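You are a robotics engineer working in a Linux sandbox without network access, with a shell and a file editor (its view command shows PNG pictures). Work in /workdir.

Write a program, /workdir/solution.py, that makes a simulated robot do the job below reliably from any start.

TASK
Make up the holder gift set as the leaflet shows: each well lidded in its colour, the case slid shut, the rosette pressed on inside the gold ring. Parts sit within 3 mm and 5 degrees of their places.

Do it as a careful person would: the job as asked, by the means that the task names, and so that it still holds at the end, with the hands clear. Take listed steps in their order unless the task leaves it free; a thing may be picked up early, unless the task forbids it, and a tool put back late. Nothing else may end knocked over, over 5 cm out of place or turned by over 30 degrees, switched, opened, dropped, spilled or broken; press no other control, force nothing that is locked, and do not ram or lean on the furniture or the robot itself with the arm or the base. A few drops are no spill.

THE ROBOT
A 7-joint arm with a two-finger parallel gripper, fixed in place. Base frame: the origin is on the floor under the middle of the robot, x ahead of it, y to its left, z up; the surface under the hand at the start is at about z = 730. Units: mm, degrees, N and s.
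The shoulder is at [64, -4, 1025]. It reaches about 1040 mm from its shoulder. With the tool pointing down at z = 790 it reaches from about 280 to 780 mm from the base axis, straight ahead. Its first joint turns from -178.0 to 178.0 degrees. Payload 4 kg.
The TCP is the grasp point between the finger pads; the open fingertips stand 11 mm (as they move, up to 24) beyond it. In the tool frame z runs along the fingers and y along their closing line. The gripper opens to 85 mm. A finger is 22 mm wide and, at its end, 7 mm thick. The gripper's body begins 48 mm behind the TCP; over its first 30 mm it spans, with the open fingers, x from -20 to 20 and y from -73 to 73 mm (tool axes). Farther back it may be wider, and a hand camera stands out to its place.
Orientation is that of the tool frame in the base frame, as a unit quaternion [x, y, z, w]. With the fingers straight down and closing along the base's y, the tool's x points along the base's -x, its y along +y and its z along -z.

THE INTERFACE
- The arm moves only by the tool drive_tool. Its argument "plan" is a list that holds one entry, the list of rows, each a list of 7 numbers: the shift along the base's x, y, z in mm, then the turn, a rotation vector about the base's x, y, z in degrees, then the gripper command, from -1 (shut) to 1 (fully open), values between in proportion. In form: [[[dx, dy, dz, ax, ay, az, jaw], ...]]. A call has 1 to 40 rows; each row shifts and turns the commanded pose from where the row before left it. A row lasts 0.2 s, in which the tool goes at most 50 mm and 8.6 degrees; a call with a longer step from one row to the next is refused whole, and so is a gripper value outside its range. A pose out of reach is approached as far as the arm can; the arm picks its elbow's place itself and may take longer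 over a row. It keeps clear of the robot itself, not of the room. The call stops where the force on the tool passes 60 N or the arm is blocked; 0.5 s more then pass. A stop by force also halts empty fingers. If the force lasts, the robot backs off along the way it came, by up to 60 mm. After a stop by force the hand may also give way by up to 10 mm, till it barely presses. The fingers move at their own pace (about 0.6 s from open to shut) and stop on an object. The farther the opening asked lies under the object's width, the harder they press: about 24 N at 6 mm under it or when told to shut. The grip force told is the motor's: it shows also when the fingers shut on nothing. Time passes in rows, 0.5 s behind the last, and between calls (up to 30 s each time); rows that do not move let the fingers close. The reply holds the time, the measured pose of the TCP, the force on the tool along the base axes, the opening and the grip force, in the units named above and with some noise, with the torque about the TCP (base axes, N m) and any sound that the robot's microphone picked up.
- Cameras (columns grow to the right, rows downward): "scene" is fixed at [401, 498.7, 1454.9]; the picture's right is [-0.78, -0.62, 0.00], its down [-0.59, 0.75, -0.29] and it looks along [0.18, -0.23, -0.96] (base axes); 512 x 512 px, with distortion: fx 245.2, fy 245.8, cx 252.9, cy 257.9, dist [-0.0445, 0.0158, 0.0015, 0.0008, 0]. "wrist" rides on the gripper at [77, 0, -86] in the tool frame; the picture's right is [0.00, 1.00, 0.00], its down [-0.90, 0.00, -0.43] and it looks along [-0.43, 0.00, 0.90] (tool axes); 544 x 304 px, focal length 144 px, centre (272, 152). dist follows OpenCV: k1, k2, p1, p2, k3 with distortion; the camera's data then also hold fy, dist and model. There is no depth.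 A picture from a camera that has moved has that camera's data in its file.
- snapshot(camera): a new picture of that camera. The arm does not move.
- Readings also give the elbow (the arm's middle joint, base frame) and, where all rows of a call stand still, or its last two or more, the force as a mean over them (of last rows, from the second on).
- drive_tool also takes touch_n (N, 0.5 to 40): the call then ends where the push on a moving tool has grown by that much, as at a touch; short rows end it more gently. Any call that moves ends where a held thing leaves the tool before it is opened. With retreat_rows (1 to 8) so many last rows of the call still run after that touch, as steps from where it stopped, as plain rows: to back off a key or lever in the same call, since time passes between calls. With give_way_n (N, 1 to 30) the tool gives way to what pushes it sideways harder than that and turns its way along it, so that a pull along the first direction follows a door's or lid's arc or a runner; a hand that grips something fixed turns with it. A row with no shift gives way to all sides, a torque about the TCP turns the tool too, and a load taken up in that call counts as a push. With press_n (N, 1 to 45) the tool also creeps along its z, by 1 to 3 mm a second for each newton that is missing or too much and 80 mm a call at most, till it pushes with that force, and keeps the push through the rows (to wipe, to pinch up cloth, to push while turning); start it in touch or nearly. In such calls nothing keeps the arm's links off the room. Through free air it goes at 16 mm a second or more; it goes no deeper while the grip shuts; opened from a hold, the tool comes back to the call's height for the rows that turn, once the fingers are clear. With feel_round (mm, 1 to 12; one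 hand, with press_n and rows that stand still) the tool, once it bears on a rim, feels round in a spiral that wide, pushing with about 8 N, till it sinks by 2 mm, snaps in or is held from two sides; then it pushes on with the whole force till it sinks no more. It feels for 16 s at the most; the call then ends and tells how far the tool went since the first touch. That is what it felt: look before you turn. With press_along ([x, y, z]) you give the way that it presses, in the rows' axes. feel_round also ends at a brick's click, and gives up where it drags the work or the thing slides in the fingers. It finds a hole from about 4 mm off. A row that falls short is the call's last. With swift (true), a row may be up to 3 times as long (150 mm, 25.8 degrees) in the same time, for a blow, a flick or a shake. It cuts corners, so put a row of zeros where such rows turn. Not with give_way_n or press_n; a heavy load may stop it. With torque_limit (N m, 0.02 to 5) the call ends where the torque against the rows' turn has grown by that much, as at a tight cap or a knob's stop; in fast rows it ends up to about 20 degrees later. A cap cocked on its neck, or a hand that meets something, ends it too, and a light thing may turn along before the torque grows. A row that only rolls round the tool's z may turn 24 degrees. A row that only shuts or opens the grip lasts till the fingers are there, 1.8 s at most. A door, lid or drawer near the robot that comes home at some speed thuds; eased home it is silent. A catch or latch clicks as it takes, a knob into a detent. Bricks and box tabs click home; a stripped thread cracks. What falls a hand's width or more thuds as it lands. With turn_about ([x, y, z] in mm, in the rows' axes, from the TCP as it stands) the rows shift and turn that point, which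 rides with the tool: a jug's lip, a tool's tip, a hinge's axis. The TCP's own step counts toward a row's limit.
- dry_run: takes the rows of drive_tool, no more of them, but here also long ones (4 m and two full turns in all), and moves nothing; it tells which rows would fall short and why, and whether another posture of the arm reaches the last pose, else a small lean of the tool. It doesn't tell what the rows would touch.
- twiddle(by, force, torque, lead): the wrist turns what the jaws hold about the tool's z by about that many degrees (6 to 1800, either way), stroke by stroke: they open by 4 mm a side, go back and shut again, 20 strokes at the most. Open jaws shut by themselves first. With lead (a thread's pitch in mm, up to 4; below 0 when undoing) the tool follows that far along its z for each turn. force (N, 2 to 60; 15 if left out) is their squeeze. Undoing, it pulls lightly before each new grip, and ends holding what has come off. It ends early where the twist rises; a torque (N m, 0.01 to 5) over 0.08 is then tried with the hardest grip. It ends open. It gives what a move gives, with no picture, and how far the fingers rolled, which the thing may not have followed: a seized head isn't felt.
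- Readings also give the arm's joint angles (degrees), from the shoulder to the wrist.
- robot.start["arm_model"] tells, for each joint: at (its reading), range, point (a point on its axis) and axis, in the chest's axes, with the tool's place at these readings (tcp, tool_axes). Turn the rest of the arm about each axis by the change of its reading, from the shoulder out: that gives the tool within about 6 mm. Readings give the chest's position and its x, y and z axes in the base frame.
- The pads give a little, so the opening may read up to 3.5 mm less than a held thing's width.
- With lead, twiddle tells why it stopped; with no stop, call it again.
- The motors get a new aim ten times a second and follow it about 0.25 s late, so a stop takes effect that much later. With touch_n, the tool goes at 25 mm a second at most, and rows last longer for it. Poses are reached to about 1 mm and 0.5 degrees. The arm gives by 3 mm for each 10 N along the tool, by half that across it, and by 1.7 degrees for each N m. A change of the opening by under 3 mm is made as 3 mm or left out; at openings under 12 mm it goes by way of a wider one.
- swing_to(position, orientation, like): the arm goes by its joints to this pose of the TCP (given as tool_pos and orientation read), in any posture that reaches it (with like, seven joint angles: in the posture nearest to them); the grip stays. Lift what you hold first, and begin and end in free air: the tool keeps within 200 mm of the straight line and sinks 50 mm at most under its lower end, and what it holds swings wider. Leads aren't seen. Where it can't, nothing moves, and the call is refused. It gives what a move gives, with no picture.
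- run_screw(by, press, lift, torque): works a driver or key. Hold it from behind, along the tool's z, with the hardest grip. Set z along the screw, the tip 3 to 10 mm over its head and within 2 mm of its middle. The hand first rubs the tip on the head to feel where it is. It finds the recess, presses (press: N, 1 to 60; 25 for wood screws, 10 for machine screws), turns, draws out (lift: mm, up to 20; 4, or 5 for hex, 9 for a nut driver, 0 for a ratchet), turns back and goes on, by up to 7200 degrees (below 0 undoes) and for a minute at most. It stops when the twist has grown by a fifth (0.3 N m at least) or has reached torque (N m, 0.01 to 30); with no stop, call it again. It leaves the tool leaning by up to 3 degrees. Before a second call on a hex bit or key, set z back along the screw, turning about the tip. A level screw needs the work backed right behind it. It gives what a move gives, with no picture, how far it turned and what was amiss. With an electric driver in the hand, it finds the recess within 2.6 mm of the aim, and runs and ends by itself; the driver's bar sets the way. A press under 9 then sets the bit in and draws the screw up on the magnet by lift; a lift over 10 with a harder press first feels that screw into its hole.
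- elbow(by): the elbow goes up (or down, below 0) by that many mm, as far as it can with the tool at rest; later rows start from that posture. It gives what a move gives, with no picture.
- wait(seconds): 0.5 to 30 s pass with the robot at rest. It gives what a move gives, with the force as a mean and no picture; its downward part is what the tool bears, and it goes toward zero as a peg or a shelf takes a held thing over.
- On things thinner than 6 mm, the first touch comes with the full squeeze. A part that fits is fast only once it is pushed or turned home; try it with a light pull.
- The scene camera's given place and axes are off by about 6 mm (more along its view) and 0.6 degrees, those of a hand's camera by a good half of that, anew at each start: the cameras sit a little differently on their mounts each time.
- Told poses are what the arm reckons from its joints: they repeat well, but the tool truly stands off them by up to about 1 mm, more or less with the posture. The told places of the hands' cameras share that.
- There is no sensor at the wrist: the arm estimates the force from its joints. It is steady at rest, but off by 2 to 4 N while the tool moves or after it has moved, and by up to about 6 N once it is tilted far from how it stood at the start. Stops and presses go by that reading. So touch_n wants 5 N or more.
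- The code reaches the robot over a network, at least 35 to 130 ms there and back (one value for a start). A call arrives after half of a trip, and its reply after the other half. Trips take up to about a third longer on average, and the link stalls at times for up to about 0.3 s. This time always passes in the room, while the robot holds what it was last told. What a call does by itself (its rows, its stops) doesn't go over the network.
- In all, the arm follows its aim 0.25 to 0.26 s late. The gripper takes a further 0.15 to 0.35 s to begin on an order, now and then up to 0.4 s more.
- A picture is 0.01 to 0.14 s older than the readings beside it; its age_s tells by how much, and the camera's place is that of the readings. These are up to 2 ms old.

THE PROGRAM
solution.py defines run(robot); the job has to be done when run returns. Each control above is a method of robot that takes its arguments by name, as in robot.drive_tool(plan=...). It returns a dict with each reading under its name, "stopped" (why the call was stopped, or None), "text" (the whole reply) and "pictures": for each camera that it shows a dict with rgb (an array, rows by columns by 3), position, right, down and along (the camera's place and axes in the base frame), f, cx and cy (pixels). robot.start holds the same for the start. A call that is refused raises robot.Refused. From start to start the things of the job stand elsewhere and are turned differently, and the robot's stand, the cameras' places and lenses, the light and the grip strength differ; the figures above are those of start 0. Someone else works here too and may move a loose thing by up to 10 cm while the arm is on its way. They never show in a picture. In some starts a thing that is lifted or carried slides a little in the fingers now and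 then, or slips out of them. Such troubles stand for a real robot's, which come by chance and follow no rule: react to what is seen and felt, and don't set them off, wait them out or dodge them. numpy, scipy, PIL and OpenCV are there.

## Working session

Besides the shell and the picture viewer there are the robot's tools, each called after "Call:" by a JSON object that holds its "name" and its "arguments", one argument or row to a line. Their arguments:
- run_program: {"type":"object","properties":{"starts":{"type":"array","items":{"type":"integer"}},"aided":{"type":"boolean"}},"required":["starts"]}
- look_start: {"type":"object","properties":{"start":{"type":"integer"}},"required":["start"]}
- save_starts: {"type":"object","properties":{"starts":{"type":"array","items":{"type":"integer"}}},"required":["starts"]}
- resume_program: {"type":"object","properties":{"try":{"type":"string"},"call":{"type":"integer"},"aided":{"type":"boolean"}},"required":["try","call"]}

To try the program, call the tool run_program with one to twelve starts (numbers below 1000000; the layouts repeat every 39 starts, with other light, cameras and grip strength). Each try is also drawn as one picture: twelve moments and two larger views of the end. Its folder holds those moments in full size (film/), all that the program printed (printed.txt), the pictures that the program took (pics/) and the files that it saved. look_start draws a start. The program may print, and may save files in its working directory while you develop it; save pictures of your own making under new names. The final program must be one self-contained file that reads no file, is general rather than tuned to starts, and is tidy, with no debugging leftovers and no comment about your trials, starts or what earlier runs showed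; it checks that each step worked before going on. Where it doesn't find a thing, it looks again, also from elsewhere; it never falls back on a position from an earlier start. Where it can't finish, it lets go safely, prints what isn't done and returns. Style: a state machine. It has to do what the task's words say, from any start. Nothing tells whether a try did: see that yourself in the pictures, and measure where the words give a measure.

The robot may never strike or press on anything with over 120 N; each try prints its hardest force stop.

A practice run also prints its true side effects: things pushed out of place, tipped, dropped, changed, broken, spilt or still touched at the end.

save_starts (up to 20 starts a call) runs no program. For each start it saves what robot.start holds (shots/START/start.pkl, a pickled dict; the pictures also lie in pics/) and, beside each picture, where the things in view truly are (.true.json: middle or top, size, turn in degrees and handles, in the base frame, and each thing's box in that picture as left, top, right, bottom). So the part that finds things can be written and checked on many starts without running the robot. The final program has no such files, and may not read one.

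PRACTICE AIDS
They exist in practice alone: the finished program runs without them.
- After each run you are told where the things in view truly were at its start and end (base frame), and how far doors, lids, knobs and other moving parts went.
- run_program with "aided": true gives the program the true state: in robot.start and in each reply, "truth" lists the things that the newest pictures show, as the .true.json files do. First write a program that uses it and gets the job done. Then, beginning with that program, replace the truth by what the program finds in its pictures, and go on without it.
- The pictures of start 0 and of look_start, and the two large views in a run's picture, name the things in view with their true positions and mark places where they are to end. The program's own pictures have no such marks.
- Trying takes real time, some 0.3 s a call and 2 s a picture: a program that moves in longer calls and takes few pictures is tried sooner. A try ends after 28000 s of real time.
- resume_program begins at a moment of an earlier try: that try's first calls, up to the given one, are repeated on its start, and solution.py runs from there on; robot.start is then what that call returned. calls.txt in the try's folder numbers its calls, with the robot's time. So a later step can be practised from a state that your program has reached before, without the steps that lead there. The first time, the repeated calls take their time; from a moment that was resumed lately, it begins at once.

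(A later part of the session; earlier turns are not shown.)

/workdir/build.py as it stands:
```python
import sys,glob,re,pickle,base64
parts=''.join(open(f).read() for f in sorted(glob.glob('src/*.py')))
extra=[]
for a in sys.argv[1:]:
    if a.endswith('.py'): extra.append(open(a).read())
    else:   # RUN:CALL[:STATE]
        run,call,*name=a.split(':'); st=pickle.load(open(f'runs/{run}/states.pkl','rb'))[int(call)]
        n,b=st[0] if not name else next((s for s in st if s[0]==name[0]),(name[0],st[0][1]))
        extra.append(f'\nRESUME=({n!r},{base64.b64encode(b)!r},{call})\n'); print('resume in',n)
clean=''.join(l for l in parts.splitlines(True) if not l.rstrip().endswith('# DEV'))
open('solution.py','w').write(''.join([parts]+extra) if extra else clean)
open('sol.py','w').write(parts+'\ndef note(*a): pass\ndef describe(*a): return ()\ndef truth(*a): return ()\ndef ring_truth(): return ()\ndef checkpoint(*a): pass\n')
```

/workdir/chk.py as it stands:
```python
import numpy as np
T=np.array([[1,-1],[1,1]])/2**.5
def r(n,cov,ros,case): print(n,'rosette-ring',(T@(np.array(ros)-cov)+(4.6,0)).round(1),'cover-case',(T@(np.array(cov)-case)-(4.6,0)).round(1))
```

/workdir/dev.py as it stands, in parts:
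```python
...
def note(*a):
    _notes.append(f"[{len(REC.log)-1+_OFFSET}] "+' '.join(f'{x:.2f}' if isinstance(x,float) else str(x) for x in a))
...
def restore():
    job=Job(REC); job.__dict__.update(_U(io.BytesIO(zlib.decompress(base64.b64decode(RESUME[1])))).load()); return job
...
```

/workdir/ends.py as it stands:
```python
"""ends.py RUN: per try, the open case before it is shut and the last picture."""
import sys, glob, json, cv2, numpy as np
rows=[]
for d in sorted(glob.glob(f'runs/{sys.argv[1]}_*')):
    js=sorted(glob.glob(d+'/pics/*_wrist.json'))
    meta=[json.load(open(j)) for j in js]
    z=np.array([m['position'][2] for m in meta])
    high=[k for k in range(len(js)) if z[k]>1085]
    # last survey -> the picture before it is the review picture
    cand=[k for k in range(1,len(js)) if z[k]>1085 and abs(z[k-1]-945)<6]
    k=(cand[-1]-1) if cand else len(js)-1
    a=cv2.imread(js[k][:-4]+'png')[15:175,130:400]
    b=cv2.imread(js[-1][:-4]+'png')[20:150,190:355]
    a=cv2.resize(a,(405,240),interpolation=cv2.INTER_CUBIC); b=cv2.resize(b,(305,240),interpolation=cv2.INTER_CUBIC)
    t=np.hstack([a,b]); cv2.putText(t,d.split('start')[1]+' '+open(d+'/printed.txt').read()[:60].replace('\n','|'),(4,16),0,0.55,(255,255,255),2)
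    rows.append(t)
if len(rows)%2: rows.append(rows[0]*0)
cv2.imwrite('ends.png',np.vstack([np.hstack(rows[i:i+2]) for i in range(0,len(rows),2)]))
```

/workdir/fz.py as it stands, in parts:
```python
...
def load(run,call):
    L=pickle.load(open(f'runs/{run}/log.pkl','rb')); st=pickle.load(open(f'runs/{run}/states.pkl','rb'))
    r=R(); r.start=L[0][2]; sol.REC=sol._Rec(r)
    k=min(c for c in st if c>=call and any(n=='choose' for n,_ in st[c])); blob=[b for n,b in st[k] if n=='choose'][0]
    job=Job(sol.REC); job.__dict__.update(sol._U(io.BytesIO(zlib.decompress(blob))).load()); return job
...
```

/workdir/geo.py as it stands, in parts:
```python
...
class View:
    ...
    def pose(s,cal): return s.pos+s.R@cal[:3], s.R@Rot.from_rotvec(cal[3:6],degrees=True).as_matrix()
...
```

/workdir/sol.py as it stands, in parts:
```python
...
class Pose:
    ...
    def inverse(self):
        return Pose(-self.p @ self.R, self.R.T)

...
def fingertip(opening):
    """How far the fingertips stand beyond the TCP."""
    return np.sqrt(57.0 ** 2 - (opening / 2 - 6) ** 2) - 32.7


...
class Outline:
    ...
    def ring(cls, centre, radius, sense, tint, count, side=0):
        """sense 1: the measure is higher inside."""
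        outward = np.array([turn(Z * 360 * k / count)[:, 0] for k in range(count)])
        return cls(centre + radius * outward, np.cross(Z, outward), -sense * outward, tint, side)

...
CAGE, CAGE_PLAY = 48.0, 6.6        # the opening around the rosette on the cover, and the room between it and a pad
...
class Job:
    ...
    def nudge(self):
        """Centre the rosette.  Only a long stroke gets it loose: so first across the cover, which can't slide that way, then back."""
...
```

View /workdir/ends.png

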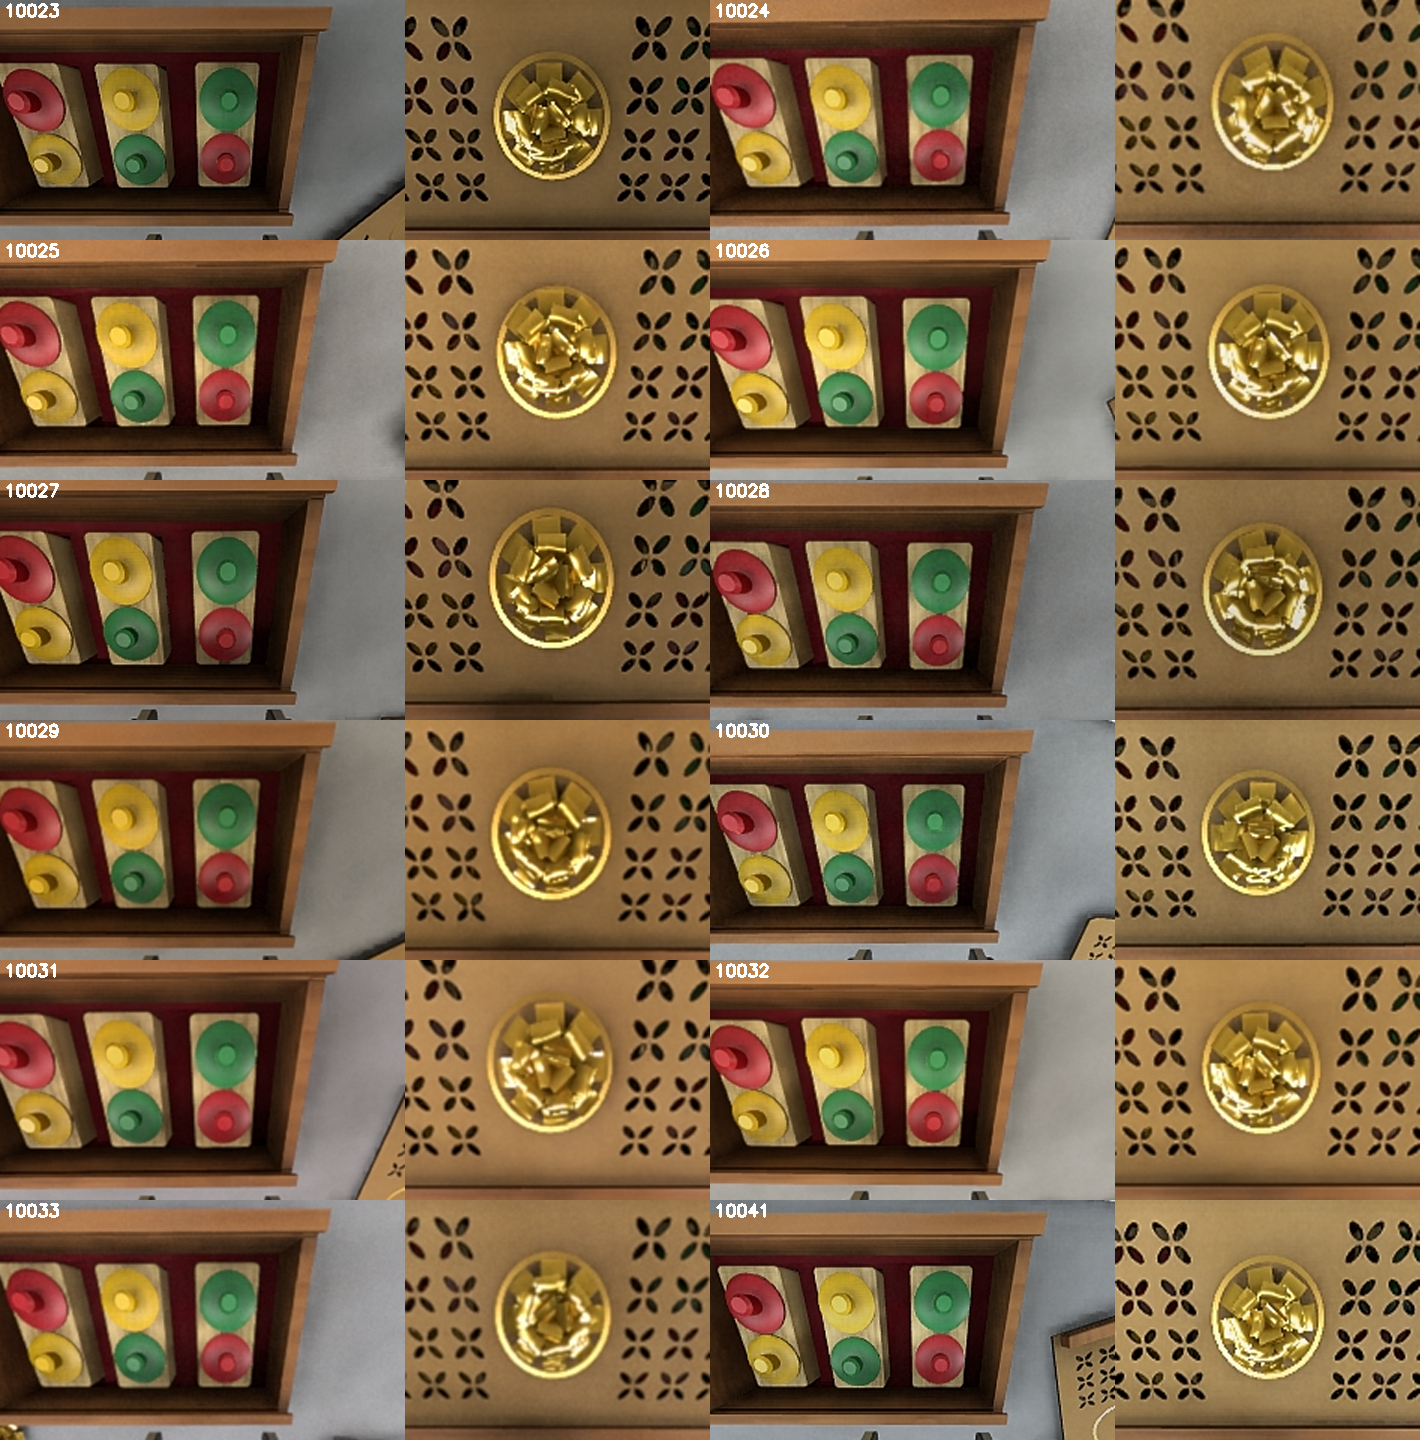

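Call:
{"name": "run_program", "arguments": {
  "starts": [10034,10035,10036,10037,10038,10039,10040,10042,10043,10044,10045,10046]
}}

```text
start 10034: the program ran to its end; ended at 577 s after 331 calls; force stops 0; side effects: none; picture: runs/123_start10034/film.png
truly, at the start (base frame, mm): waxed holder block middle [287.0, 379.0, 746.0], turned 173.0 degrees; waxed holder block middle [482.0, 472.0, 746.0], turned 141.0 degrees; waxed holder block middle [426.0, 184.0, 746.0], turned 48.0 degrees; knobbed lid middle [354.0, 288.0, 743.0], turned 61.0 degrees; knobbed lid middle [615.0, 55.0, 743.0], turned -82.0 degrees; knobbed lid middle [568.0, 0.0, 743.0], turned -146.0 degrees; knobbed lid middle [546.0, 186.0, 743.0], turned -43.0 degrees; knobbed lid middle [511.0, 105.0, 743.0], turned -30.0 degrees; knobbed lid middle [479.0, 369.0, 743.0], turned 69.0 degrees; sliding fretwork lid middle [807.0, -57.0, 747.0], turned -12.0 degrees; stick-on rosette middle [418.0, 429.0, 740.0], turned 100.0 degrees; presentation case middle [631.0, 250.0, 766.0], turned -45.0 degrees
truly, at the end (base frame, mm): waxed holder block middle [682.0, 201.0, 752.0], turned -135.0 degrees; waxed holder block middle [582.0, 299.0, 752.0], turned 45.0 degrees; knobbed lid middle [598.0, 315.0, 775.0], turned 46.0 degrees; knobbed lid middle [567.0, 283.0, 775.0], turned -44.0 degrees; knobbed lid middle [697.0, 215.0, 775.0], turned -30.0 degrees; knobbed lid middle [666.0, 185.0, 775.0], turned 55.0 degrees; sliding fretwork lid middle [634.0, 248.0, 802.0], turned -45.0 degrees; stick-on rosette middle [631.0, 250.0, 806.0], turned 87.0 degrees; presentation case middle [631.0, 250.0, 766.0], turned -45.0 degrees; leaflet middle [797.0, 432.0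, 863.0], turned -39.0 degrees

start 10035: the program ran to its end; ended at 530 s after 311 calls; force stops 0; side effects: none; picture: runs/123_start10035/film.png
truly, at the start (base frame, mm): waxed holder block middle [210.0, 510.0, 746.0], turned -166.0 degrees; waxed holder block middle [318.0, 474.0, 746.0], turned 21.0 degrees; waxed holder block middle [323.0, 357.0, 746.0], turned 48.0 degrees; knobbed lid middle [251.0, 626.0, 743.0], turned -94.0 degrees; knobbed lid middle [408.0, 268.0, 743.0], turned 151.0 degrees; knobbed lid middle [453.0, 179.0, 743.0], turned -178.0 degrees; knobbed lid middle [602.0, 279.0, 743.0], turned 51.0 degrees; knobbed lid middle [440.0, 362.0, 743.0], turned -41.0 degrees; knobbed lid middle [495.0, 248.0, 743.0], turned 71.0 degrees; sliding fretwork lid middle [620.0, 144.0, 748.0], turned 50.0 degrees; stick-on rosette middle [360.0, 623.0, 740.0], turned -101.0 degrees; wooden collar middle [100.0, 625.0, 754.0], turned -49.0 degrees; presentation case middle [525.0, 426.0, 766.0], turned -45.0 degrees; narrow ribbon reel middle [59.0, 666.0, 763.0], turned 130.0 degrees
truly, at the end (base frame, mm): waxed holder block middle [575.0, 378.0, 752.0], turned -135.0 degrees; waxed holder block middle [475.0, 477.0, 752.0], turned 45.0 degrees; knobbed lid middle [560.0, 362.0, 775.0], turned -139.0 degrees; knobbed lid middle [461.0, 462.0, 775.0], turned 142.0 degrees; knobbed lid middle [591.0, 394.0, 775.0], turned -56.0 degrees; knobbed lid middle [490.0, 491.0, 775.0], turned 85.0 degrees; sliding fretwork lid middle [529.0, 425.0, 802.0], turned -45.0 degrees; stick-on rosette middle [526.0, 428.0, 806.0], turned 84.0 degrees; presentation case middle [525.0, 428.0, 766.0], turned -45.0 degrees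; leaflet middle [776.0, 573.0, 863.0], turned -46.0 degrees

start 10036: the program ran to its end; ended at 571 s after 344 calls; force stops 0; side effects: none; picture: runs/123_start10036/film.png
truly, at the start (base frame, mm): waxed holder block middle [264.0, 434.0, 746.0], turned 52.0 degrees; waxed holder block middle [296.0, 343.0, 746.0], turned 52.0 degrees; waxed holder block middle [386.0, 642.0, 746.0], turned 79.0 degrees; knobbed lid middle [355.0, 283.0, 743.0], turned -148.0 degrees; knobbed lid middle [388.0, 449.0, 743.0], turned 42.0 degrees; knobbed lid middle [485.0, 211.0, 743.0], turned -70.0 degrees; knobbed lid middle [186.0, 514.0, 743.0], turned 50.0 degrees; knobbed lid middle [469.0, 571.0, 743.0], turned 27.0 degrees; knobbed lid middle [753.0, 253.0, 743.0], turned -7.0 degrees; sliding fretwork lid middle [612.0, 33.0, 752.0], turned -45.0 degrees; stick-on rosette middle [335.0, 498.0, 740.0], turned -45.0 degrees; presentation case middle [525.0, 356.0, 766.0], turned -45.0 degrees
truly, at the end (base frame, mm): waxed holder block middle [475.0, 405.0, 752.0], turned 45.0 degrees; waxed holder block middle [575.0, 306.0, 752.0], turned 45.0 degrees; knobbed lid middle [491.0, 420.0, 774.0], turned -146.0 degrees; knobbed lid middle [591.0, 321.0, 775.0], turned -70.0 degrees; knobbed lid middle [459.0, 389.0, 775.0], turned 20.0 degrees; knobbed lid middle [561.0, 291.0, 775.0], turned 8.0 degrees; sliding fretwork lid middle [528.0, 354.0, 802.0], turned -45.0 degrees; stick-on rosette middle [526.0, 357.0, 806.0], turned 135.0 degrees; presentation case middle [525.0, 356.0, 766.0], turned -45.0 degrees; leaflet middle [739.0, 529.0, 863.0], turned -48.0 degrees

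start 10037: the program ran to its end; ended at 518 s after 304 calls; force stops 0; side effects: none; picture: runs/123_start10037/film.png
truly, at the start (base frame, mm): waxed holder block middle [446.0, 601.0, 746.0], turned -110.0 degrees; waxed holder block middle [311.0, 519.0, 746.0], turned 69.0 degrees; waxed holder block middle [423.0, 283.0, 746.0], turned 17.0 degrees; knobbed lid middle [446.0, 178.0, 743.0], turned 140.0 degrees; knobbed lid middle [497.0, 137.0, 743.0], turned -51.0 degrees; knobbed lid middle [554.0, 103.0, 743.0], turned 142.0 degrees; knobbed lid middle [480.0, 480.0, 743.0], turned 84.0 degrees; knobbed lid middle [812.0, 136.0, 743.0], turned 55.0 degrees; knobbed lid middle [553.0, 238.0, 743.0], turned 169.0 degrees; sliding fretwork lid middle [718.0, -3.0, 752.0], turned -45.0 degrees; stick-on rosette middle [282.0, 413.0, 740.0], turned -132.0 degrees; wooden collar middle [206.0, 519.0, 754.0], turned -49.0 degrees; narrow ribbon reel middle [165.0, 560.0, 763.0], turned 130.0 degrees; presentation case middle [631.0, 320.0, 766.0], turned -45.0 degrees
truly, at the end (base frame, mm): waxed holder block middle [582.0, 370.0, 752.0], turned 45.0 degrees; waxed holder block middle [681.0, 271.0, 752.0], turned 45.0 degrees; knobbed lid middle [667.0, 256.0, 775.0], turned 139.0 degrees; knobbed lid middle [696.0, 286.0, 775.0], turned 156.0 degrees; knobbed lid middle [566.0, 354.0, 775.0], turned 68.0 degrees; knobbed lid middle [598.0, 384.0, 775.0], turned 169.0 degrees; sliding fretwork lid middle [636.0, 318.0, 802.0], turned -45.0 degrees; stick-on rosette middle [631.0, 321.0, 806.0], turned -126.0 degrees; presentation case middle [632.0, 321.0, 766.0], turned -45.0 degrees; leaflet middle [823.0, 522.0, 863.0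], turned -53.0 degrees

start 10038: the program ran to its end; ended at 551 s after 318 calls; force stops 0; side effects: none; picture: runs/123_start10038/film.png
truly, at the start (base frame, mm): waxed holder block middle [337.0, 355.0, 746.0], turned -126.0 degrees; waxed holder block middle [181.0, 401.0, 746.0], turned 21.0 degrees; waxed holder block middle [378.0, 237.0, 746.0], turned 40.0 degrees; knobbed lid middle [471.0, 469.0, 743.0], turned -74.0 degrees; knobbed lid middle [664.0, 101.0, 743.0], turned -86.0 degrees; knobbed lid middle [525.0, 108.0, 743.0], turned 30.0 degrees; knobbed lid middle [511.0, 216.0, 743.0], turned -42.0 degrees; knobbed lid middle [443.0, 143.0, 743.0], turned -167.0 degrees; knobbed lid middle [571.0, 54.0, 743.0], turned -2.0 degrees; sliding fretwork lid middle [726.0, -93.0, 753.0], turned -50.0 degrees; stick-on rosette middle [385.0, 510.0, 740.0], turned -108.0 degrees; presentation case middle [596.0, 285.0, 766.0], turned -45.0 degrees
truly, at the end (base frame, mm): waxed holder block middle [548.0, 336.0, 752.0], turned -135.0 degrees; waxed holder block middle [647.0, 237.0, 752.0], turned 45.0 degrees; knobbed lid middle [563.0, 351.0, 775.0], turned -89.0 degrees; knobbed lid middle [533.0, 320.0, 775.0], turned -56.0 degrees; knobbed lid middle [662.0, 252.0, 775.0], turned 44.0 degrees; knobbed lid middle [631.0, 221.0, 775.0], turned 28.0 degrees; sliding fretwork lid middle [600.0, 284.0, 802.0], turned -45.0 degrees; stick-on rosette middle [598.0, 287.0, 806.0], turned 78.0 degrees; presentation case middle [596.0, 286.0, 766.0], turned -45.0 degrees; leaflet middle [791.0, 460.0, 863.0], turned -41.0 degrees

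start 10039: the program ran to its end; ended at 532 s after 301 calls; force stops 0; side effects: none; picture: runs/123_start10039/film.png
truly, at the start (base frame, mm): waxed holder block middle [382.0, 454.0, 746.0], turned 148.0 degrees; waxed holder block middle [210.0, 390.0, 746.0], turned 178.0 degrees; waxed holder block middle [492.0, 619.0, 746.0], turned -78.0 degrees; knobbed lid middle [307.0, 262.0, 743.0], turned -9.0 degrees; knobbed lid middle [417.0, 152.0, 743.0], turned 151.0 degrees; knobbed lid middle [748.0, 182.0, 743.0], turned -74.0 degrees; knobbed lid middle [325.0, 564.0, 743.0], turned 2.0 degrees; knobbed lid middle [430.0, 239.0, 743.0], turned 55.0 degrees; knobbed lid middle [513.0, 181.0, 743.0], turned -72.0 degrees; sliding fretwork lid middle [648.0, -3.0, 752.0], turned -45.0 degrees; stick-on rosette middle [354.0, 341.0, 740.0], turned 130.0 degrees; narrow ribbon reel middle [95.0, 560.0, 763.0], turned 130.0 degrees; wooden collar middle [136.0, 519.0, 754.0], turned -49.0 degrees; narrow ribbon reel middle [54.0, 601.0, 763.0], turned 130.0 degrees; narrow ribbon reel middle [13.0, 642.0, 763.0], turned 130.0 degrees; stop peg middle [-57.0, 676.0, 758.0], turned -45.0 degrees
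truly, at the end (base frame, mm): waxed holder block middle [512.0, 371.0, 752.0], turned -135.0 degrees; waxed holder block middle [610.0, 273.0, 752.0], turned -135.0 degrees; knobbed lid middle [595.0, 257.0, 775.0], turned -24.0 degrees; knobbed lid middle [495.0, 356.0, 775.0], turned 166.0 degrees; knobbed lid middle [626.0, 288.0, 774.0], turned 56.0 degrees; knobbed lid middle [527.0, 386.0, 775.0], turned -42.0 degrees; sliding fretwork lid middle [563.0, 318.0, 802.0], turned -45.0 degrees; stick-on rosette middle [560.0, 322.0, 806.0], turned -49.0 degrees; presentation case middle [560.0, 321.0, 766.0], turned -45.0 degrees; leaflet middle [840.0, 403.0, 863.0], turned -53.0 degrees

start 10040: the program ran to its end; ended at 526 s after 301 calls; force stops 0; side effects: none; picture: runs/123_start10040/film.png
truly, at the start (base frame, mm): waxed holder block middle [379.0, 486.0, 746.0], turned -122.0 degrees; waxed holder block middle [398.0, 243.0, 746.0], turned 29.0 degrees; waxed holder block middle [260.0, 328.0, 746.0], turned 171.0 degrees; knobbed lid middle [810.0, 14.0, 743.0], turned -45.0 degrees; knobbed lid middle [744.0, 61.0, 743.0], turned -65.0 degrees; knobbed lid middle [567.0, 21.0, 743.0], turned 124.0 degrees; knobbed lid middle [479.0, 162.0, 743.0], turned -66.0 degrees; knobbed lid middle [525.0, 101.0, 743.0], turned -32.0 degrees; knobbed lid middle [628.0, 62.0, 743.0], turned -40.0 degrees; sliding fretwork lid middle [718.0, -73.0, 752.0], turned -45.0 degrees; stick-on rosette middle [408.0, 381.0, 740.0], turned -133.0 degrees; presentation case middle [631.0, 250.0, 766.0], turned -45.0 degrees
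truly, at the end (base frame, mm): waxed holder block middle [583.0, 300.0, 752.0], turned -135.0 degrees; waxed holder block middle [681.0, 201.0, 752.0], turned -135.0 degrees; knobbed lid middle [667.0, 186.0, 775.0], turned -30.0 degrees; knobbed lid middle [568.0, 285.0, 775.0], turned -50.0 degrees; knobbed lid middle [698.0, 216.0, 775.0], turned -31.0 degrees; knobbed lid middle [599.0, 316.0, 775.0], turned -9.0 degrees; sliding fretwork lid middle [634.0, 247.0, 802.0], turned -45.0 degrees; stick-on rosette middle [632.0, 251.0, 806.0], turned 47.0 degrees; presentation case middle [631.0, 250.0, 766.0], turned -45.0 degrees; leaflet middle [874.0, 393.0, 863.0], turned -51.0 degrees

start 10042: the program ran to its end; ended at 639 s after 357 calls; force stops 0; side effects: none; picture: runs/123_start10042/film.png
truly, at the start (base frame, mm): waxed holder block middle [342.0, 345.0, 746.0], turned -36.0 degrees; waxed holder block middle [313.0, 505.0, 746.0], turned -45.0 degrees; waxed holder block middle [422.0, 258.0, 746.0], turned 166.0 degrees; knobbed lid middle [518.0, 176.0, 743.0], turned -115.0 degrees; knobbed lid middle [434.0, 131.0, 743.0], turned 26.0 degrees; knobbed lid middle [552.0, 92.0, 743.0], turned -94.0 degrees; knobbed lid middle [712.0, 120.0, 743.0], turned 111.0 degrees; knobbed lid middle [433.0, 456.0, 743.0], turned -37.0 degrees; knobbed lid middle [839.0, 36.0, 743.0], turned -132.0 degrees; sliding fretwork lid middle [683.0, -38.0, 752.0], turned -45.0 degrees; stick-on rosette middle [557.0, 545.0, 740.0], turned 22.0 degrees
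truly, at the end (base frame, mm): waxed holder block middle [644.0, 236.0, 752.0], turned -135.0 degrees; waxed holder block middle [546.0, 334.0, 752.0], turned -135.0 degrees; knobbed lid middle [561.0, 349.0, 775.0], turned -97.0 degrees; knobbed lid middle [660.0, 251.0, 774.0], turned -79.0 degrees; knobbed lid middle [530.0, 319.0, 775.0], turned 126.0 degrees; knobbed lid middle [630.0, 222.0, 775.0], turned -102.0 degrees; sliding fretwork lid middle [599.0, 283.0, 802.0], turned -45.0 degrees; stick-on rosette middle [596.0, 286.0, 806.0], turned -141.0 degrees; presentation case middle [595.0, 286.0, 766.0], turned -45.0 degrees; leaflet middle [795.0, 387.0, 863.0], turned -47.0 degrees

start 10043: the program ran to its end; ended at 548 s after 310 calls; force stops 0; side effects: none; picture: runs/123_start10043/film.png
truly, at the start (base frame, mm): waxed holder block middle [367.0, 494.0, 746.0], turned 69.0 degrees; waxed holder block middle [280.0, 342.0, 746.0], turned 27.0 degrees; waxed holder block middle [222.0, 515.0, 746.0], turned 26.0 degrees; knobbed lid middle [290.0, 239.0, 743.0], turned 17.0 degrees; knobbed lid middle [138.0, 312.0, 743.0], turned -48.0 degrees; knobbed lid middle [435.0, 93.0, 743.0], turned -25.0 degrees; knobbed lid middle [407.0, 215.0, 743.0], turned 107.0 degrees; knobbed lid middle [671.0, 215.0, 743.0], turned -60.0 degrees; knobbed lid middle [470.0, 159.0, 743.0], turned 143.0 degrees; sliding fretwork lid middle [593.0, 18.0, 743.0], turned 45.0 degrees; stick-on rosette middle [331.0, 576.0, 740.0], turned -62.0 degrees; wooden collar middle [65.0, 519.0, 754.0], turned -49.0 degrees; narrow ribbon reel middle [24.0, 560.0, 763.0], turned 130.0 degrees; narrow ribbon reel middle [-17.0, 601.0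, 763.0], turned 130.0 degrees; narrow ribbon reel middle [-58.0, 642.0, 763.0], turned 130.0 degrees
truly, at the end (base frame, mm): waxed holder block middle [440.0, 370.0, 752.0], turned 45.0 degrees; waxed holder block middle [540.0, 271.0, 752.0], turned 45.0 degrees; knobbed lid middle [456.0, 386.0, 775.0], turned 14.0 degrees; knobbed lid middle [425.0, 354.0, 775.0], turned 122.0 degrees; knobbed lid middle [555.0, 286.0, 775.0], turned -46.0 degrees; knobbed lid middle [525.0, 255.0, 775.0], turned 158.0 degrees; sliding fretwork lid middle [492.0, 318.0, 802.0], turned -45.0 degrees; stick-on rosette middle [490.0, 320.0, 806.0], turned 133.0 degrees; presentation case middle [489.0, 321.0, 766.0], turned -45.0 degrees; leaflet middle [692.0, 504.0, 863.0], turned -44.0 degrees

start 10044: the program ran to its end; ended at 1035 s after 556 calls; force stops 0; side effects: none; picture: runs/123_start10044/film.png
truly, at the start (base frame, mm): waxed holder block middle [202.0, 366.0, 746.0], turned 115.0 degrees; waxed holder block middle [280.0, 281.0, 746.0], turned 72.0 degrees; waxed holder block middle [399.0, 204.0, 746.0], turned 51.0 degrees; knobbed lid middle [389.0, 83.0, 743.0], turned 112.0 degrees; knobbed lid middle [667.0, 99.0, 743.0], turned 12.0 degrees; knobbed lid middle [500.0, 0.0, 743.0], turned -53.0 degrees; knobbed lid middle [422.0, 387.0, 743.0], turned -120.0 degrees; knobbed lid middle [498.0, 128.0, 743.0], turned 116.0 degrees; knobbed lid middle [549.0, 77.0, 743.0], turned -39.0 degrees; sliding fretwork lid middle [700.0, -155.0, 751.0], turned -35.0 degrees; stick-on rosette middle [348.0, 419.0, 740.0], turned 14.0 degrees; presentation case middle [561.0, 250.0, 766.0], turned -45.0 degrees; leaflet middle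 [727.0, 436.0, 863.0], turned -53.0 degrees
truly, at the end (base frame, mm): waxed holder block middle [611.0, 200.0, 752.0], turned 45.0 degrees; waxed holder block middle [511.0, 298.0, 752.0], turned 45.0 degrees; knobbed lid middle [526.0, 312.0, 775.0], turned 127.0 degrees; knobbed lid middle [496.0, 283.0, 775.0], turned 26.0 degrees; knobbed lid middle [625.0, 215.0, 775.0], turned 122.0 degrees; knobbed lid middle [595.0, 184.0, 775.0], turned -25.0 degrees; sliding fretwork lid middle [563.0, 245.0, 802.0], turned -45.0 degrees; stick-on rosette middle [566.0, 253.0, 806.0], turned -155.0 degrees; presentation case middle [560.0, 249.0, 766.0], turned -45.0 degrees; leaflet middle [727.0, 436.0, 863.0], turned -53.0 degrees
Stopped: the rosette is off the ring's middle
Not done: rosette pressed on

start 10045: the program ran to its end; ended at 507 s after 293 calls; force stops 0; side effects: none; picture: runs/123_start10045/film.png
truly, at the start (base frame, mm): waxed holder block middle [254.0, 423.0, 746.0], turned 34.0 degrees; waxed holder block middle [388.0, 518.0, 746.0], turned 99.0 degrees; waxed holder block middle [321.0, 345.0, 746.0], turned 50.0 degrees; knobbed lid middle [368.0, 228.0, 743.0], turned 130.0 degrees; knobbed lid middle [500.0, 216.0, 743.0], turned 111.0 degrees; knobbed lid middle [522.0, 128.0, 743.0], turned -79.0 degrees; knobbed lid middle [478.0, 295.0, 743.0], turned 147.0 degrees; knobbed lid middle [715.0, 202.0, 743.0], turned -2.0 degrees; knobbed lid middle [442.0, 173.0, 743.0], turned -28.0 degrees; sliding fretwork lid middle [756.0, -10.0, 748.0], turned 150.0 degrees; stick-on rosette middle [201.0, 521.0, 740.0], turned 164.0 degrees; wooden collar middle [136.0, 590.0, 754.0], turned -49.0 degrees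; narrow ribbon reel middle [95.0, 631.0, 763.0], turned 130.0 degrees; narrow ribbon reel middle [54.0, 672.0, 763.0], turned 130.0 degrees; narrow ribbon reel middle [13.0, 713.0, 763.0], turned 130.0 degrees; presentation case middle [561.0, 391.0, 766.0], turned -45.0 degrees
truly, at the end (base frame, mm): waxed holder block middle [511.0, 441.0, 752.0], turned 45.0 degrees; waxed holder block middle [611.0, 342.0, 752.0], turned 45.0 degrees; knobbed lid middle [596.0, 326.0, 775.0], turned 131.0 degrees; knobbed lid middle [626.0, 357.0, 775.0], turned -64.0 degrees; knobbed lid middle [497.0, 425.0, 775.0], turned 162.0 degrees; knobbed lid middle [527.0, 455.0, 775.0], turned -13.0 degrees; sliding fretwork lid middle [564.0, 389.0, 802.0], turned -45.0 degrees; stick-on rosette middle [560.0, 393.0, 806.0], turned -3.0 degrees; presentation case middle [560.0, 392.0, 766.0], turned -45.0 degrees; leaflet middle [847.0, 437.0, 863.0], turned -53.0 degrees

start 10046: the program ran to its end; ended at 564 s after 324 calls; force stops 0; side effects: none; picture: runs/123_start10046/film.png
truly, at the start (base frame, mm): waxed holder block middle [448.0, 540.0, 746.0], turned -129.0 degrees; waxed holder block middle [338.0, 424.0, 746.0], turned 81.0 degrees; waxed holder block middle [399.0, 345.0, 746.0], turned 42.0 degrees; knobbed lid middle [337.0, 283.0, 743.0], turned -45.0 degrees; knobbed lid middle [528.0, 132.0, 743.0], turned -41.0 degrees; knobbed lid middle [583.0, 191.0, 743.0], turned -111.0 degrees; knobbed lid middle [278.0, 488.0, 743.0], turned -124.0 degrees; knobbed lid middle [478.0, 258.0, 743.0], turned 167.0 degrees; knobbed lid middle [744.0, 224.0, 743.0], turned -127.0 degrees; sliding fretwork lid middle [666.0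, 4.0, 752.0], turned -45.0 degrees; stick-on rosette middle [396.0, 618.0, 740.0], turned 33.0 degrees; presentation case middle [561.0, 391.0, 766.0], turned -45.0 degrees; wooden collar middle [136.0, 590.0, 754.0], turned -49.0 degrees
truly, at the end (base frame, mm): waxed holder block middle [609.0, 342.0, 752.0], turned -135.0 degrees; waxed holder block middle [511.0, 441.0, 752.0], turned 45.0 degrees; knobbed lid middle [527.0, 456.0, 775.0], turned -46.0 degrees; knobbed lid middle [495.0, 425.0, 775.0], turned -11.0 degrees; knobbed lid middle [624.0, 357.0, 775.0], turned -96.0 degrees; knobbed lid middle [595.0, 326.0, 775.0], turned -112.0 degrees; sliding fretwork lid middle [563.0, 389.0, 802.0], turned -45.0 degrees; stick-on rosette middle [559.0, 391.0, 806.0], turned -135.0 degrees; presentation case middle [560.0, 392.0, 766.0], turned -45.0 degrees; leaflet middle [815.0, 457.0, 863.0], turned -32.0 degrees
```

```bash
cd /workdir; python3 ends.py 123; cat runs/123_*/printed.txt | head
```

```text
Stopped: the rosette is off the ring's middle
Not done: rosette pressed on
```

View /workdir/ends.png

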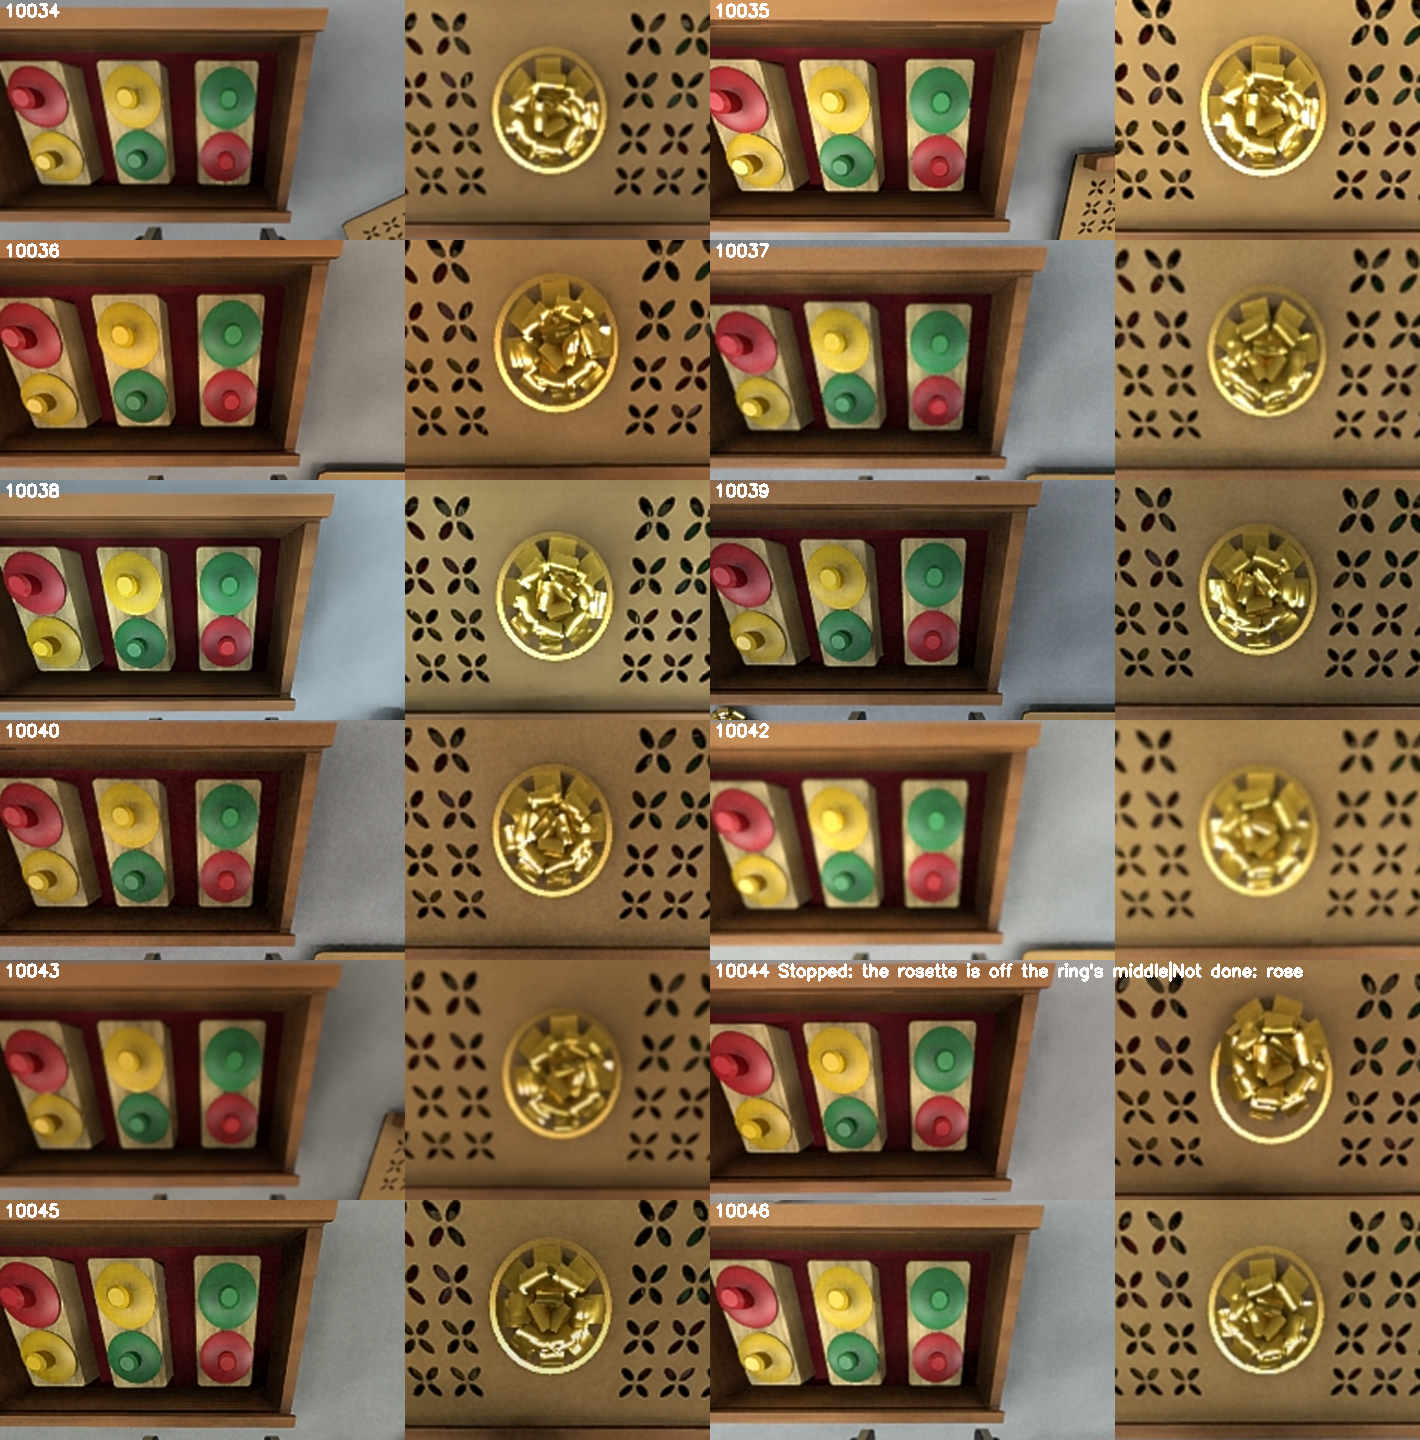

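```bash
cd /workdir; python3 - <<'E'
from chk import r
r('10034',(634,248),(631,250),(631,250))
r('10035',(529,425),(526,428),(525,428))
r('10036',(528,354),(526,357),(525,356))
r('10037',(636,318),(631,321),(632,321))
r('10038',(600,284),(598,287),(596,286))
r('10039',(563,318),(560,322),(560,321))
r('10040',(634,247),(632,251),(631,250))
r('10042',(599,283),(596,286),(595,286))
r('10043',(492,318),(490,320),(489,321))
r('10044',(563,245),(566,253),(560,249))
r('10045',(564,389),(560,393),(560,392))
r('10046',(563,389),(559,391),(560,392))
import glob,json,cv2,numpy as np
d='runs/123_start10044'
js=sorted(glob.glob(d+'/pics/*_wrist.json'))
snaps=[l.split()[0] for l in open(d+'/calls.txt') if 'snapshot' in l]
print(len(js),len(snaps))
ims=[]
for j,c in list(zip(js[1:],snaps)):
    m=json.load(open(j))
    if abs(m['position'][2]-940)<3 and int(c)>230:
        a=cv2.resize(cv2.imread(j[:-4]+'png')[35:135,222:322],(200,200),interpolation=cv2.INTER_CUBIC); cv2.putText(a,c,(4,16),0,0.55,(255,255,255),2); ims.append(a)
while len(ims)%7: ims.append(ims[0]*0)
cv2.imwrite('tmp.png',np.vstack([np.hstack(ims[i:i+7]) for i in range(0,len(ims),7)]))
E
```

```text
10034 rosette-ring [ 1.1 -0.7] cover-case [-1.1  0.7]
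10035 rosette-ring [0.4 0. ] cover-case [0.3 0.7]
10036 rosette-ring [1.1 0.7] cover-case [-1.1  0.7]
10037 rosette-ring [-1.1 -1.4] cover-case [0.3 0.7]
10038 rosette-ring [1.1 0.7] cover-case [-0.4  1.4]
10039 rosette-ring [-0.3  0.7] cover-case [-0.4  0. ]
10040 rosette-ring [0.4 1.4] cover-case [-0.4  0. ]
10042 rosette-ring [0.4 0. ] cover-case [0.3 0.7]
10043 rosette-ring [1.8 0. ] cover-case [-0.4  0. ]
10044 rosette-ring [1.1 7.8] cover-case [ 0.3 -0.7]
10045 rosette-ring [-1.1  0. ] cover-case [0.3 0.7]
10046 rosette-ring [ 0.4 -1.4] cover-case [-0.4  0. ]
98 97
```

View /workdir/tmp.png

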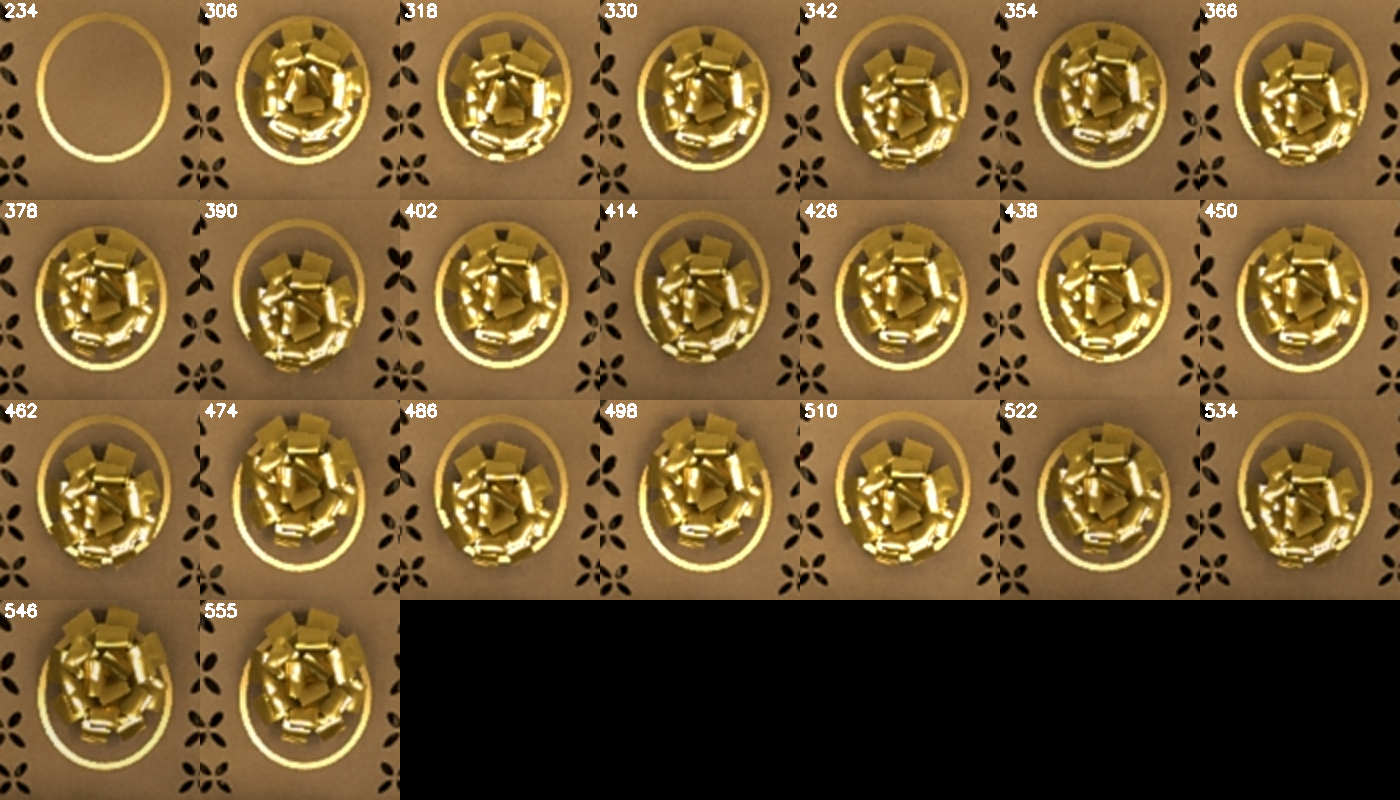

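```bash
cd /workdir && python3 build.py dev.py && cat exp32.py | head -30
```

```text
def main(robot):
    job=restore(); job.arm.robot=robot
    for k in range(14):
        job.nudges=0
        state=job.nudge()
        while True:
            state=state()
            if state in (job.nudge,job.press): break
        if k%4==3:
            job.press()()
```

Call:
{"name": "run_program", "arguments": {
  "starts": [10044],
  "aided": true
}}

```text
start 10044: the program ran to its end; ended at 570 s after 311 calls; force stops 0; side effects: none; picture: runs/124_start10044/film.png
truly, at the start (base frame, mm): waxed holder block middle [202.0, 366.0, 746.0], turned 115.0 degrees; waxed holder block middle [280.0, 281.0, 746.0], turned 72.0 degrees; waxed holder block middle [399.0, 204.0, 746.0], turned 51.0 degrees; knobbed lid middle [389.0, 83.0, 743.0], turned 112.0 degrees; knobbed lid middle [667.0, 99.0, 743.0], turned 12.0 degrees; knobbed lid middle [500.0, 0.0, 743.0], turned -53.0 degrees; knobbed lid middle [422.0, 387.0, 743.0], turned -120.0 degrees; knobbed lid middle [498.0, 128.0, 743.0], turned 116.0 degrees; knobbed lid middle [549.0, 77.0, 743.0], turned -39.0 degrees; sliding fretwork lid middle [700.0, -155.0, 751.0], turned -35.0 degrees; stick-on rosette middle [348.0, 419.0, 740.0], turned 14.0 degrees; presentation case middle [561.0, 250.0, 766.0], turned -45.0 degrees; leaflet middle [727.0, 436.0, 863.0], turned -53.0 degrees
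truly, at the end (base frame, mm): waxed holder block middle [609.0, 201.0, 752.0], turned 45.0 degrees; waxed holder block middle [511.0, 299.0, 752.0], turned 45.0 degrees; knobbed lid middle [527.0, 314.0, 775.0], turned 128.0 degrees; knobbed lid middle [495.0, 284.0, 775.0], turned 26.0 degrees; knobbed lid middle [625.0, 217.0, 775.0], turned 116.0 degrees; knobbed lid middle [595.0, 185.0, 775.0], turned -24.0 degrees; sliding fretwork lid middle [563.0, 247.0, 802.0], turned -45.0 degrees; stick-on rosette middle [560.0, 251.0, 806.0], turned -174.0 degrees; presentation case middle [560.0, 250.0, 766.0], turned -45.0 degrees; leaflet middle [727.0, 436.0, 863.0], turned -53.0 degrees
```

```bash
cd /workdir && sed -n '/== stick/,$p' runs/124_start10044/notes.txt | grep -v "case \|density\|result\|squeeze" | cut -c1-150 | head -50
```

```text
[289] == stick
[293]   over 0.86 [ 0.6 -0.1 -0.1] [ 0.   0.1 -0. ] ERR [0.1 1.7 0.8] yaw -4.5 tilt 11
[295]   touch [0.  0.  0.4] [ 2.1 -1.1  0.8]
[295] == release
[299]   clings? [-0.5  0.5  0. ] TRUE [-0.3  0.7]
[299] == check_top
[301]   ring [0. 1. 0.] False ERR [-0.1  0.5  1.2] yaw -5.8 tilt 0 TRUE [-0.3  0.7]
[301] == press
[304]   pressed [ 0.3  0.7 -1.7] [-3.5 -1.6 18.2]
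[308]   clings? [0.5 1.5 0. ] TRUE [-0.3  0.7]
[308] == check_top
[310]   ring [0. 1. 0.] True ERR [0.  1.  1.1] yaw -5.9 tilt 0 TRUE [-0.3  0.7]
[310] == choose
[310] == finish
```

```bash
cd /workdir && cat > exp48.py <<'E'
def main(robot):
    job=restore(); job.arm.note(robot.start)
    arm=job.arm; ring=job.step.base.result.pose
    shift=arm.shift
    def spy(v,*a,**k):
        ok=shift(v,*a,**k)
        note('   tips',ring.inverse()(arm.pose(Z*fingertip(CAGE))),'open',arm.opening,'tilt',180-arm.pose.tilt)
        return ok
    arm.shift=spy
    state=job.check_top
    for k in range(N_CYCLES):
        while state not in (job.nudge,job.press): state=state()
        job.nudges=0
        state=job.nudge()
    state()
N_CYCLES=8
E
python3 build.py dev.py 124_start10044:299:check_top exp48.py
```

```text
resume in check_top
```

Call:
{"name": "resume_program", "arguments": {
  "try": "123_start10044",
  "call": 306,
  "aided": true
}}

```text
start 10044: the program ran to its end; ended at 736 s after 91 calls; force stops 0; side effects: none; picture: runs/125_start10044/film.png
truly, at the start (base frame, mm): waxed holder block middle [202.0, 366.0, 746.0], turned 115.0 degrees; waxed holder block middle [280.0, 281.0, 746.0], turned 72.0 degrees; waxed holder block middle [399.0, 204.0, 746.0], turned 51.0 degrees; knobbed lid middle [389.0, 83.0, 743.0], turned 112.0 degrees; knobbed lid middle [667.0, 99.0, 743.0], turned 12.0 degrees; knobbed lid middle [500.0, 0.0, 743.0], turned -53.0 degrees; knobbed lid middle [422.0, 387.0, 743.0], turned -120.0 degrees; knobbed lid middle [498.0, 128.0, 743.0], turned 116.0 degrees; knobbed lid middle [549.0, 77.0, 743.0], turned -39.0 degrees; sliding fretwork lid middle [700.0, -155.0, 751.0], turned -35.0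 degrees; stick-on rosette middle [348.0, 419.0, 740.0], turned 14.0 degrees; presentation case middle [561.0, 250.0, 766.0], turned -45.0 degrees; leaflet middle [727.0, 436.0, 863.0], turned -53.0 degrees
truly, at the end (base frame, mm): waxed holder block middle [612.0, 201.0, 752.0], turned 45.0 degrees; waxed holder block middle [512.0, 299.0, 752.0], turned 45.0 degrees; knobbed lid middle [526.0, 314.0, 775.0], turned 127.0 degrees; knobbed lid middle [497.0, 283.0, 775.0], turned 26.0 degrees; knobbed lid middle [626.0, 217.0, 775.0], turned 121.0 degrees; knobbed lid middle [597.0, 187.0, 775.0], turned -25.0 degrees; sliding fretwork lid middle [566.0, 247.0, 802.0], turned -45.0 degrees; stick-on rosette middle [560.0, 249.0, 806.0], turned -157.0 degrees; presentation case middle [561.0, 251.0, 766.0], turned -45.0 degrees; leaflet middle [727.0, 436.0, 863.0], turned -53.0 degrees
```

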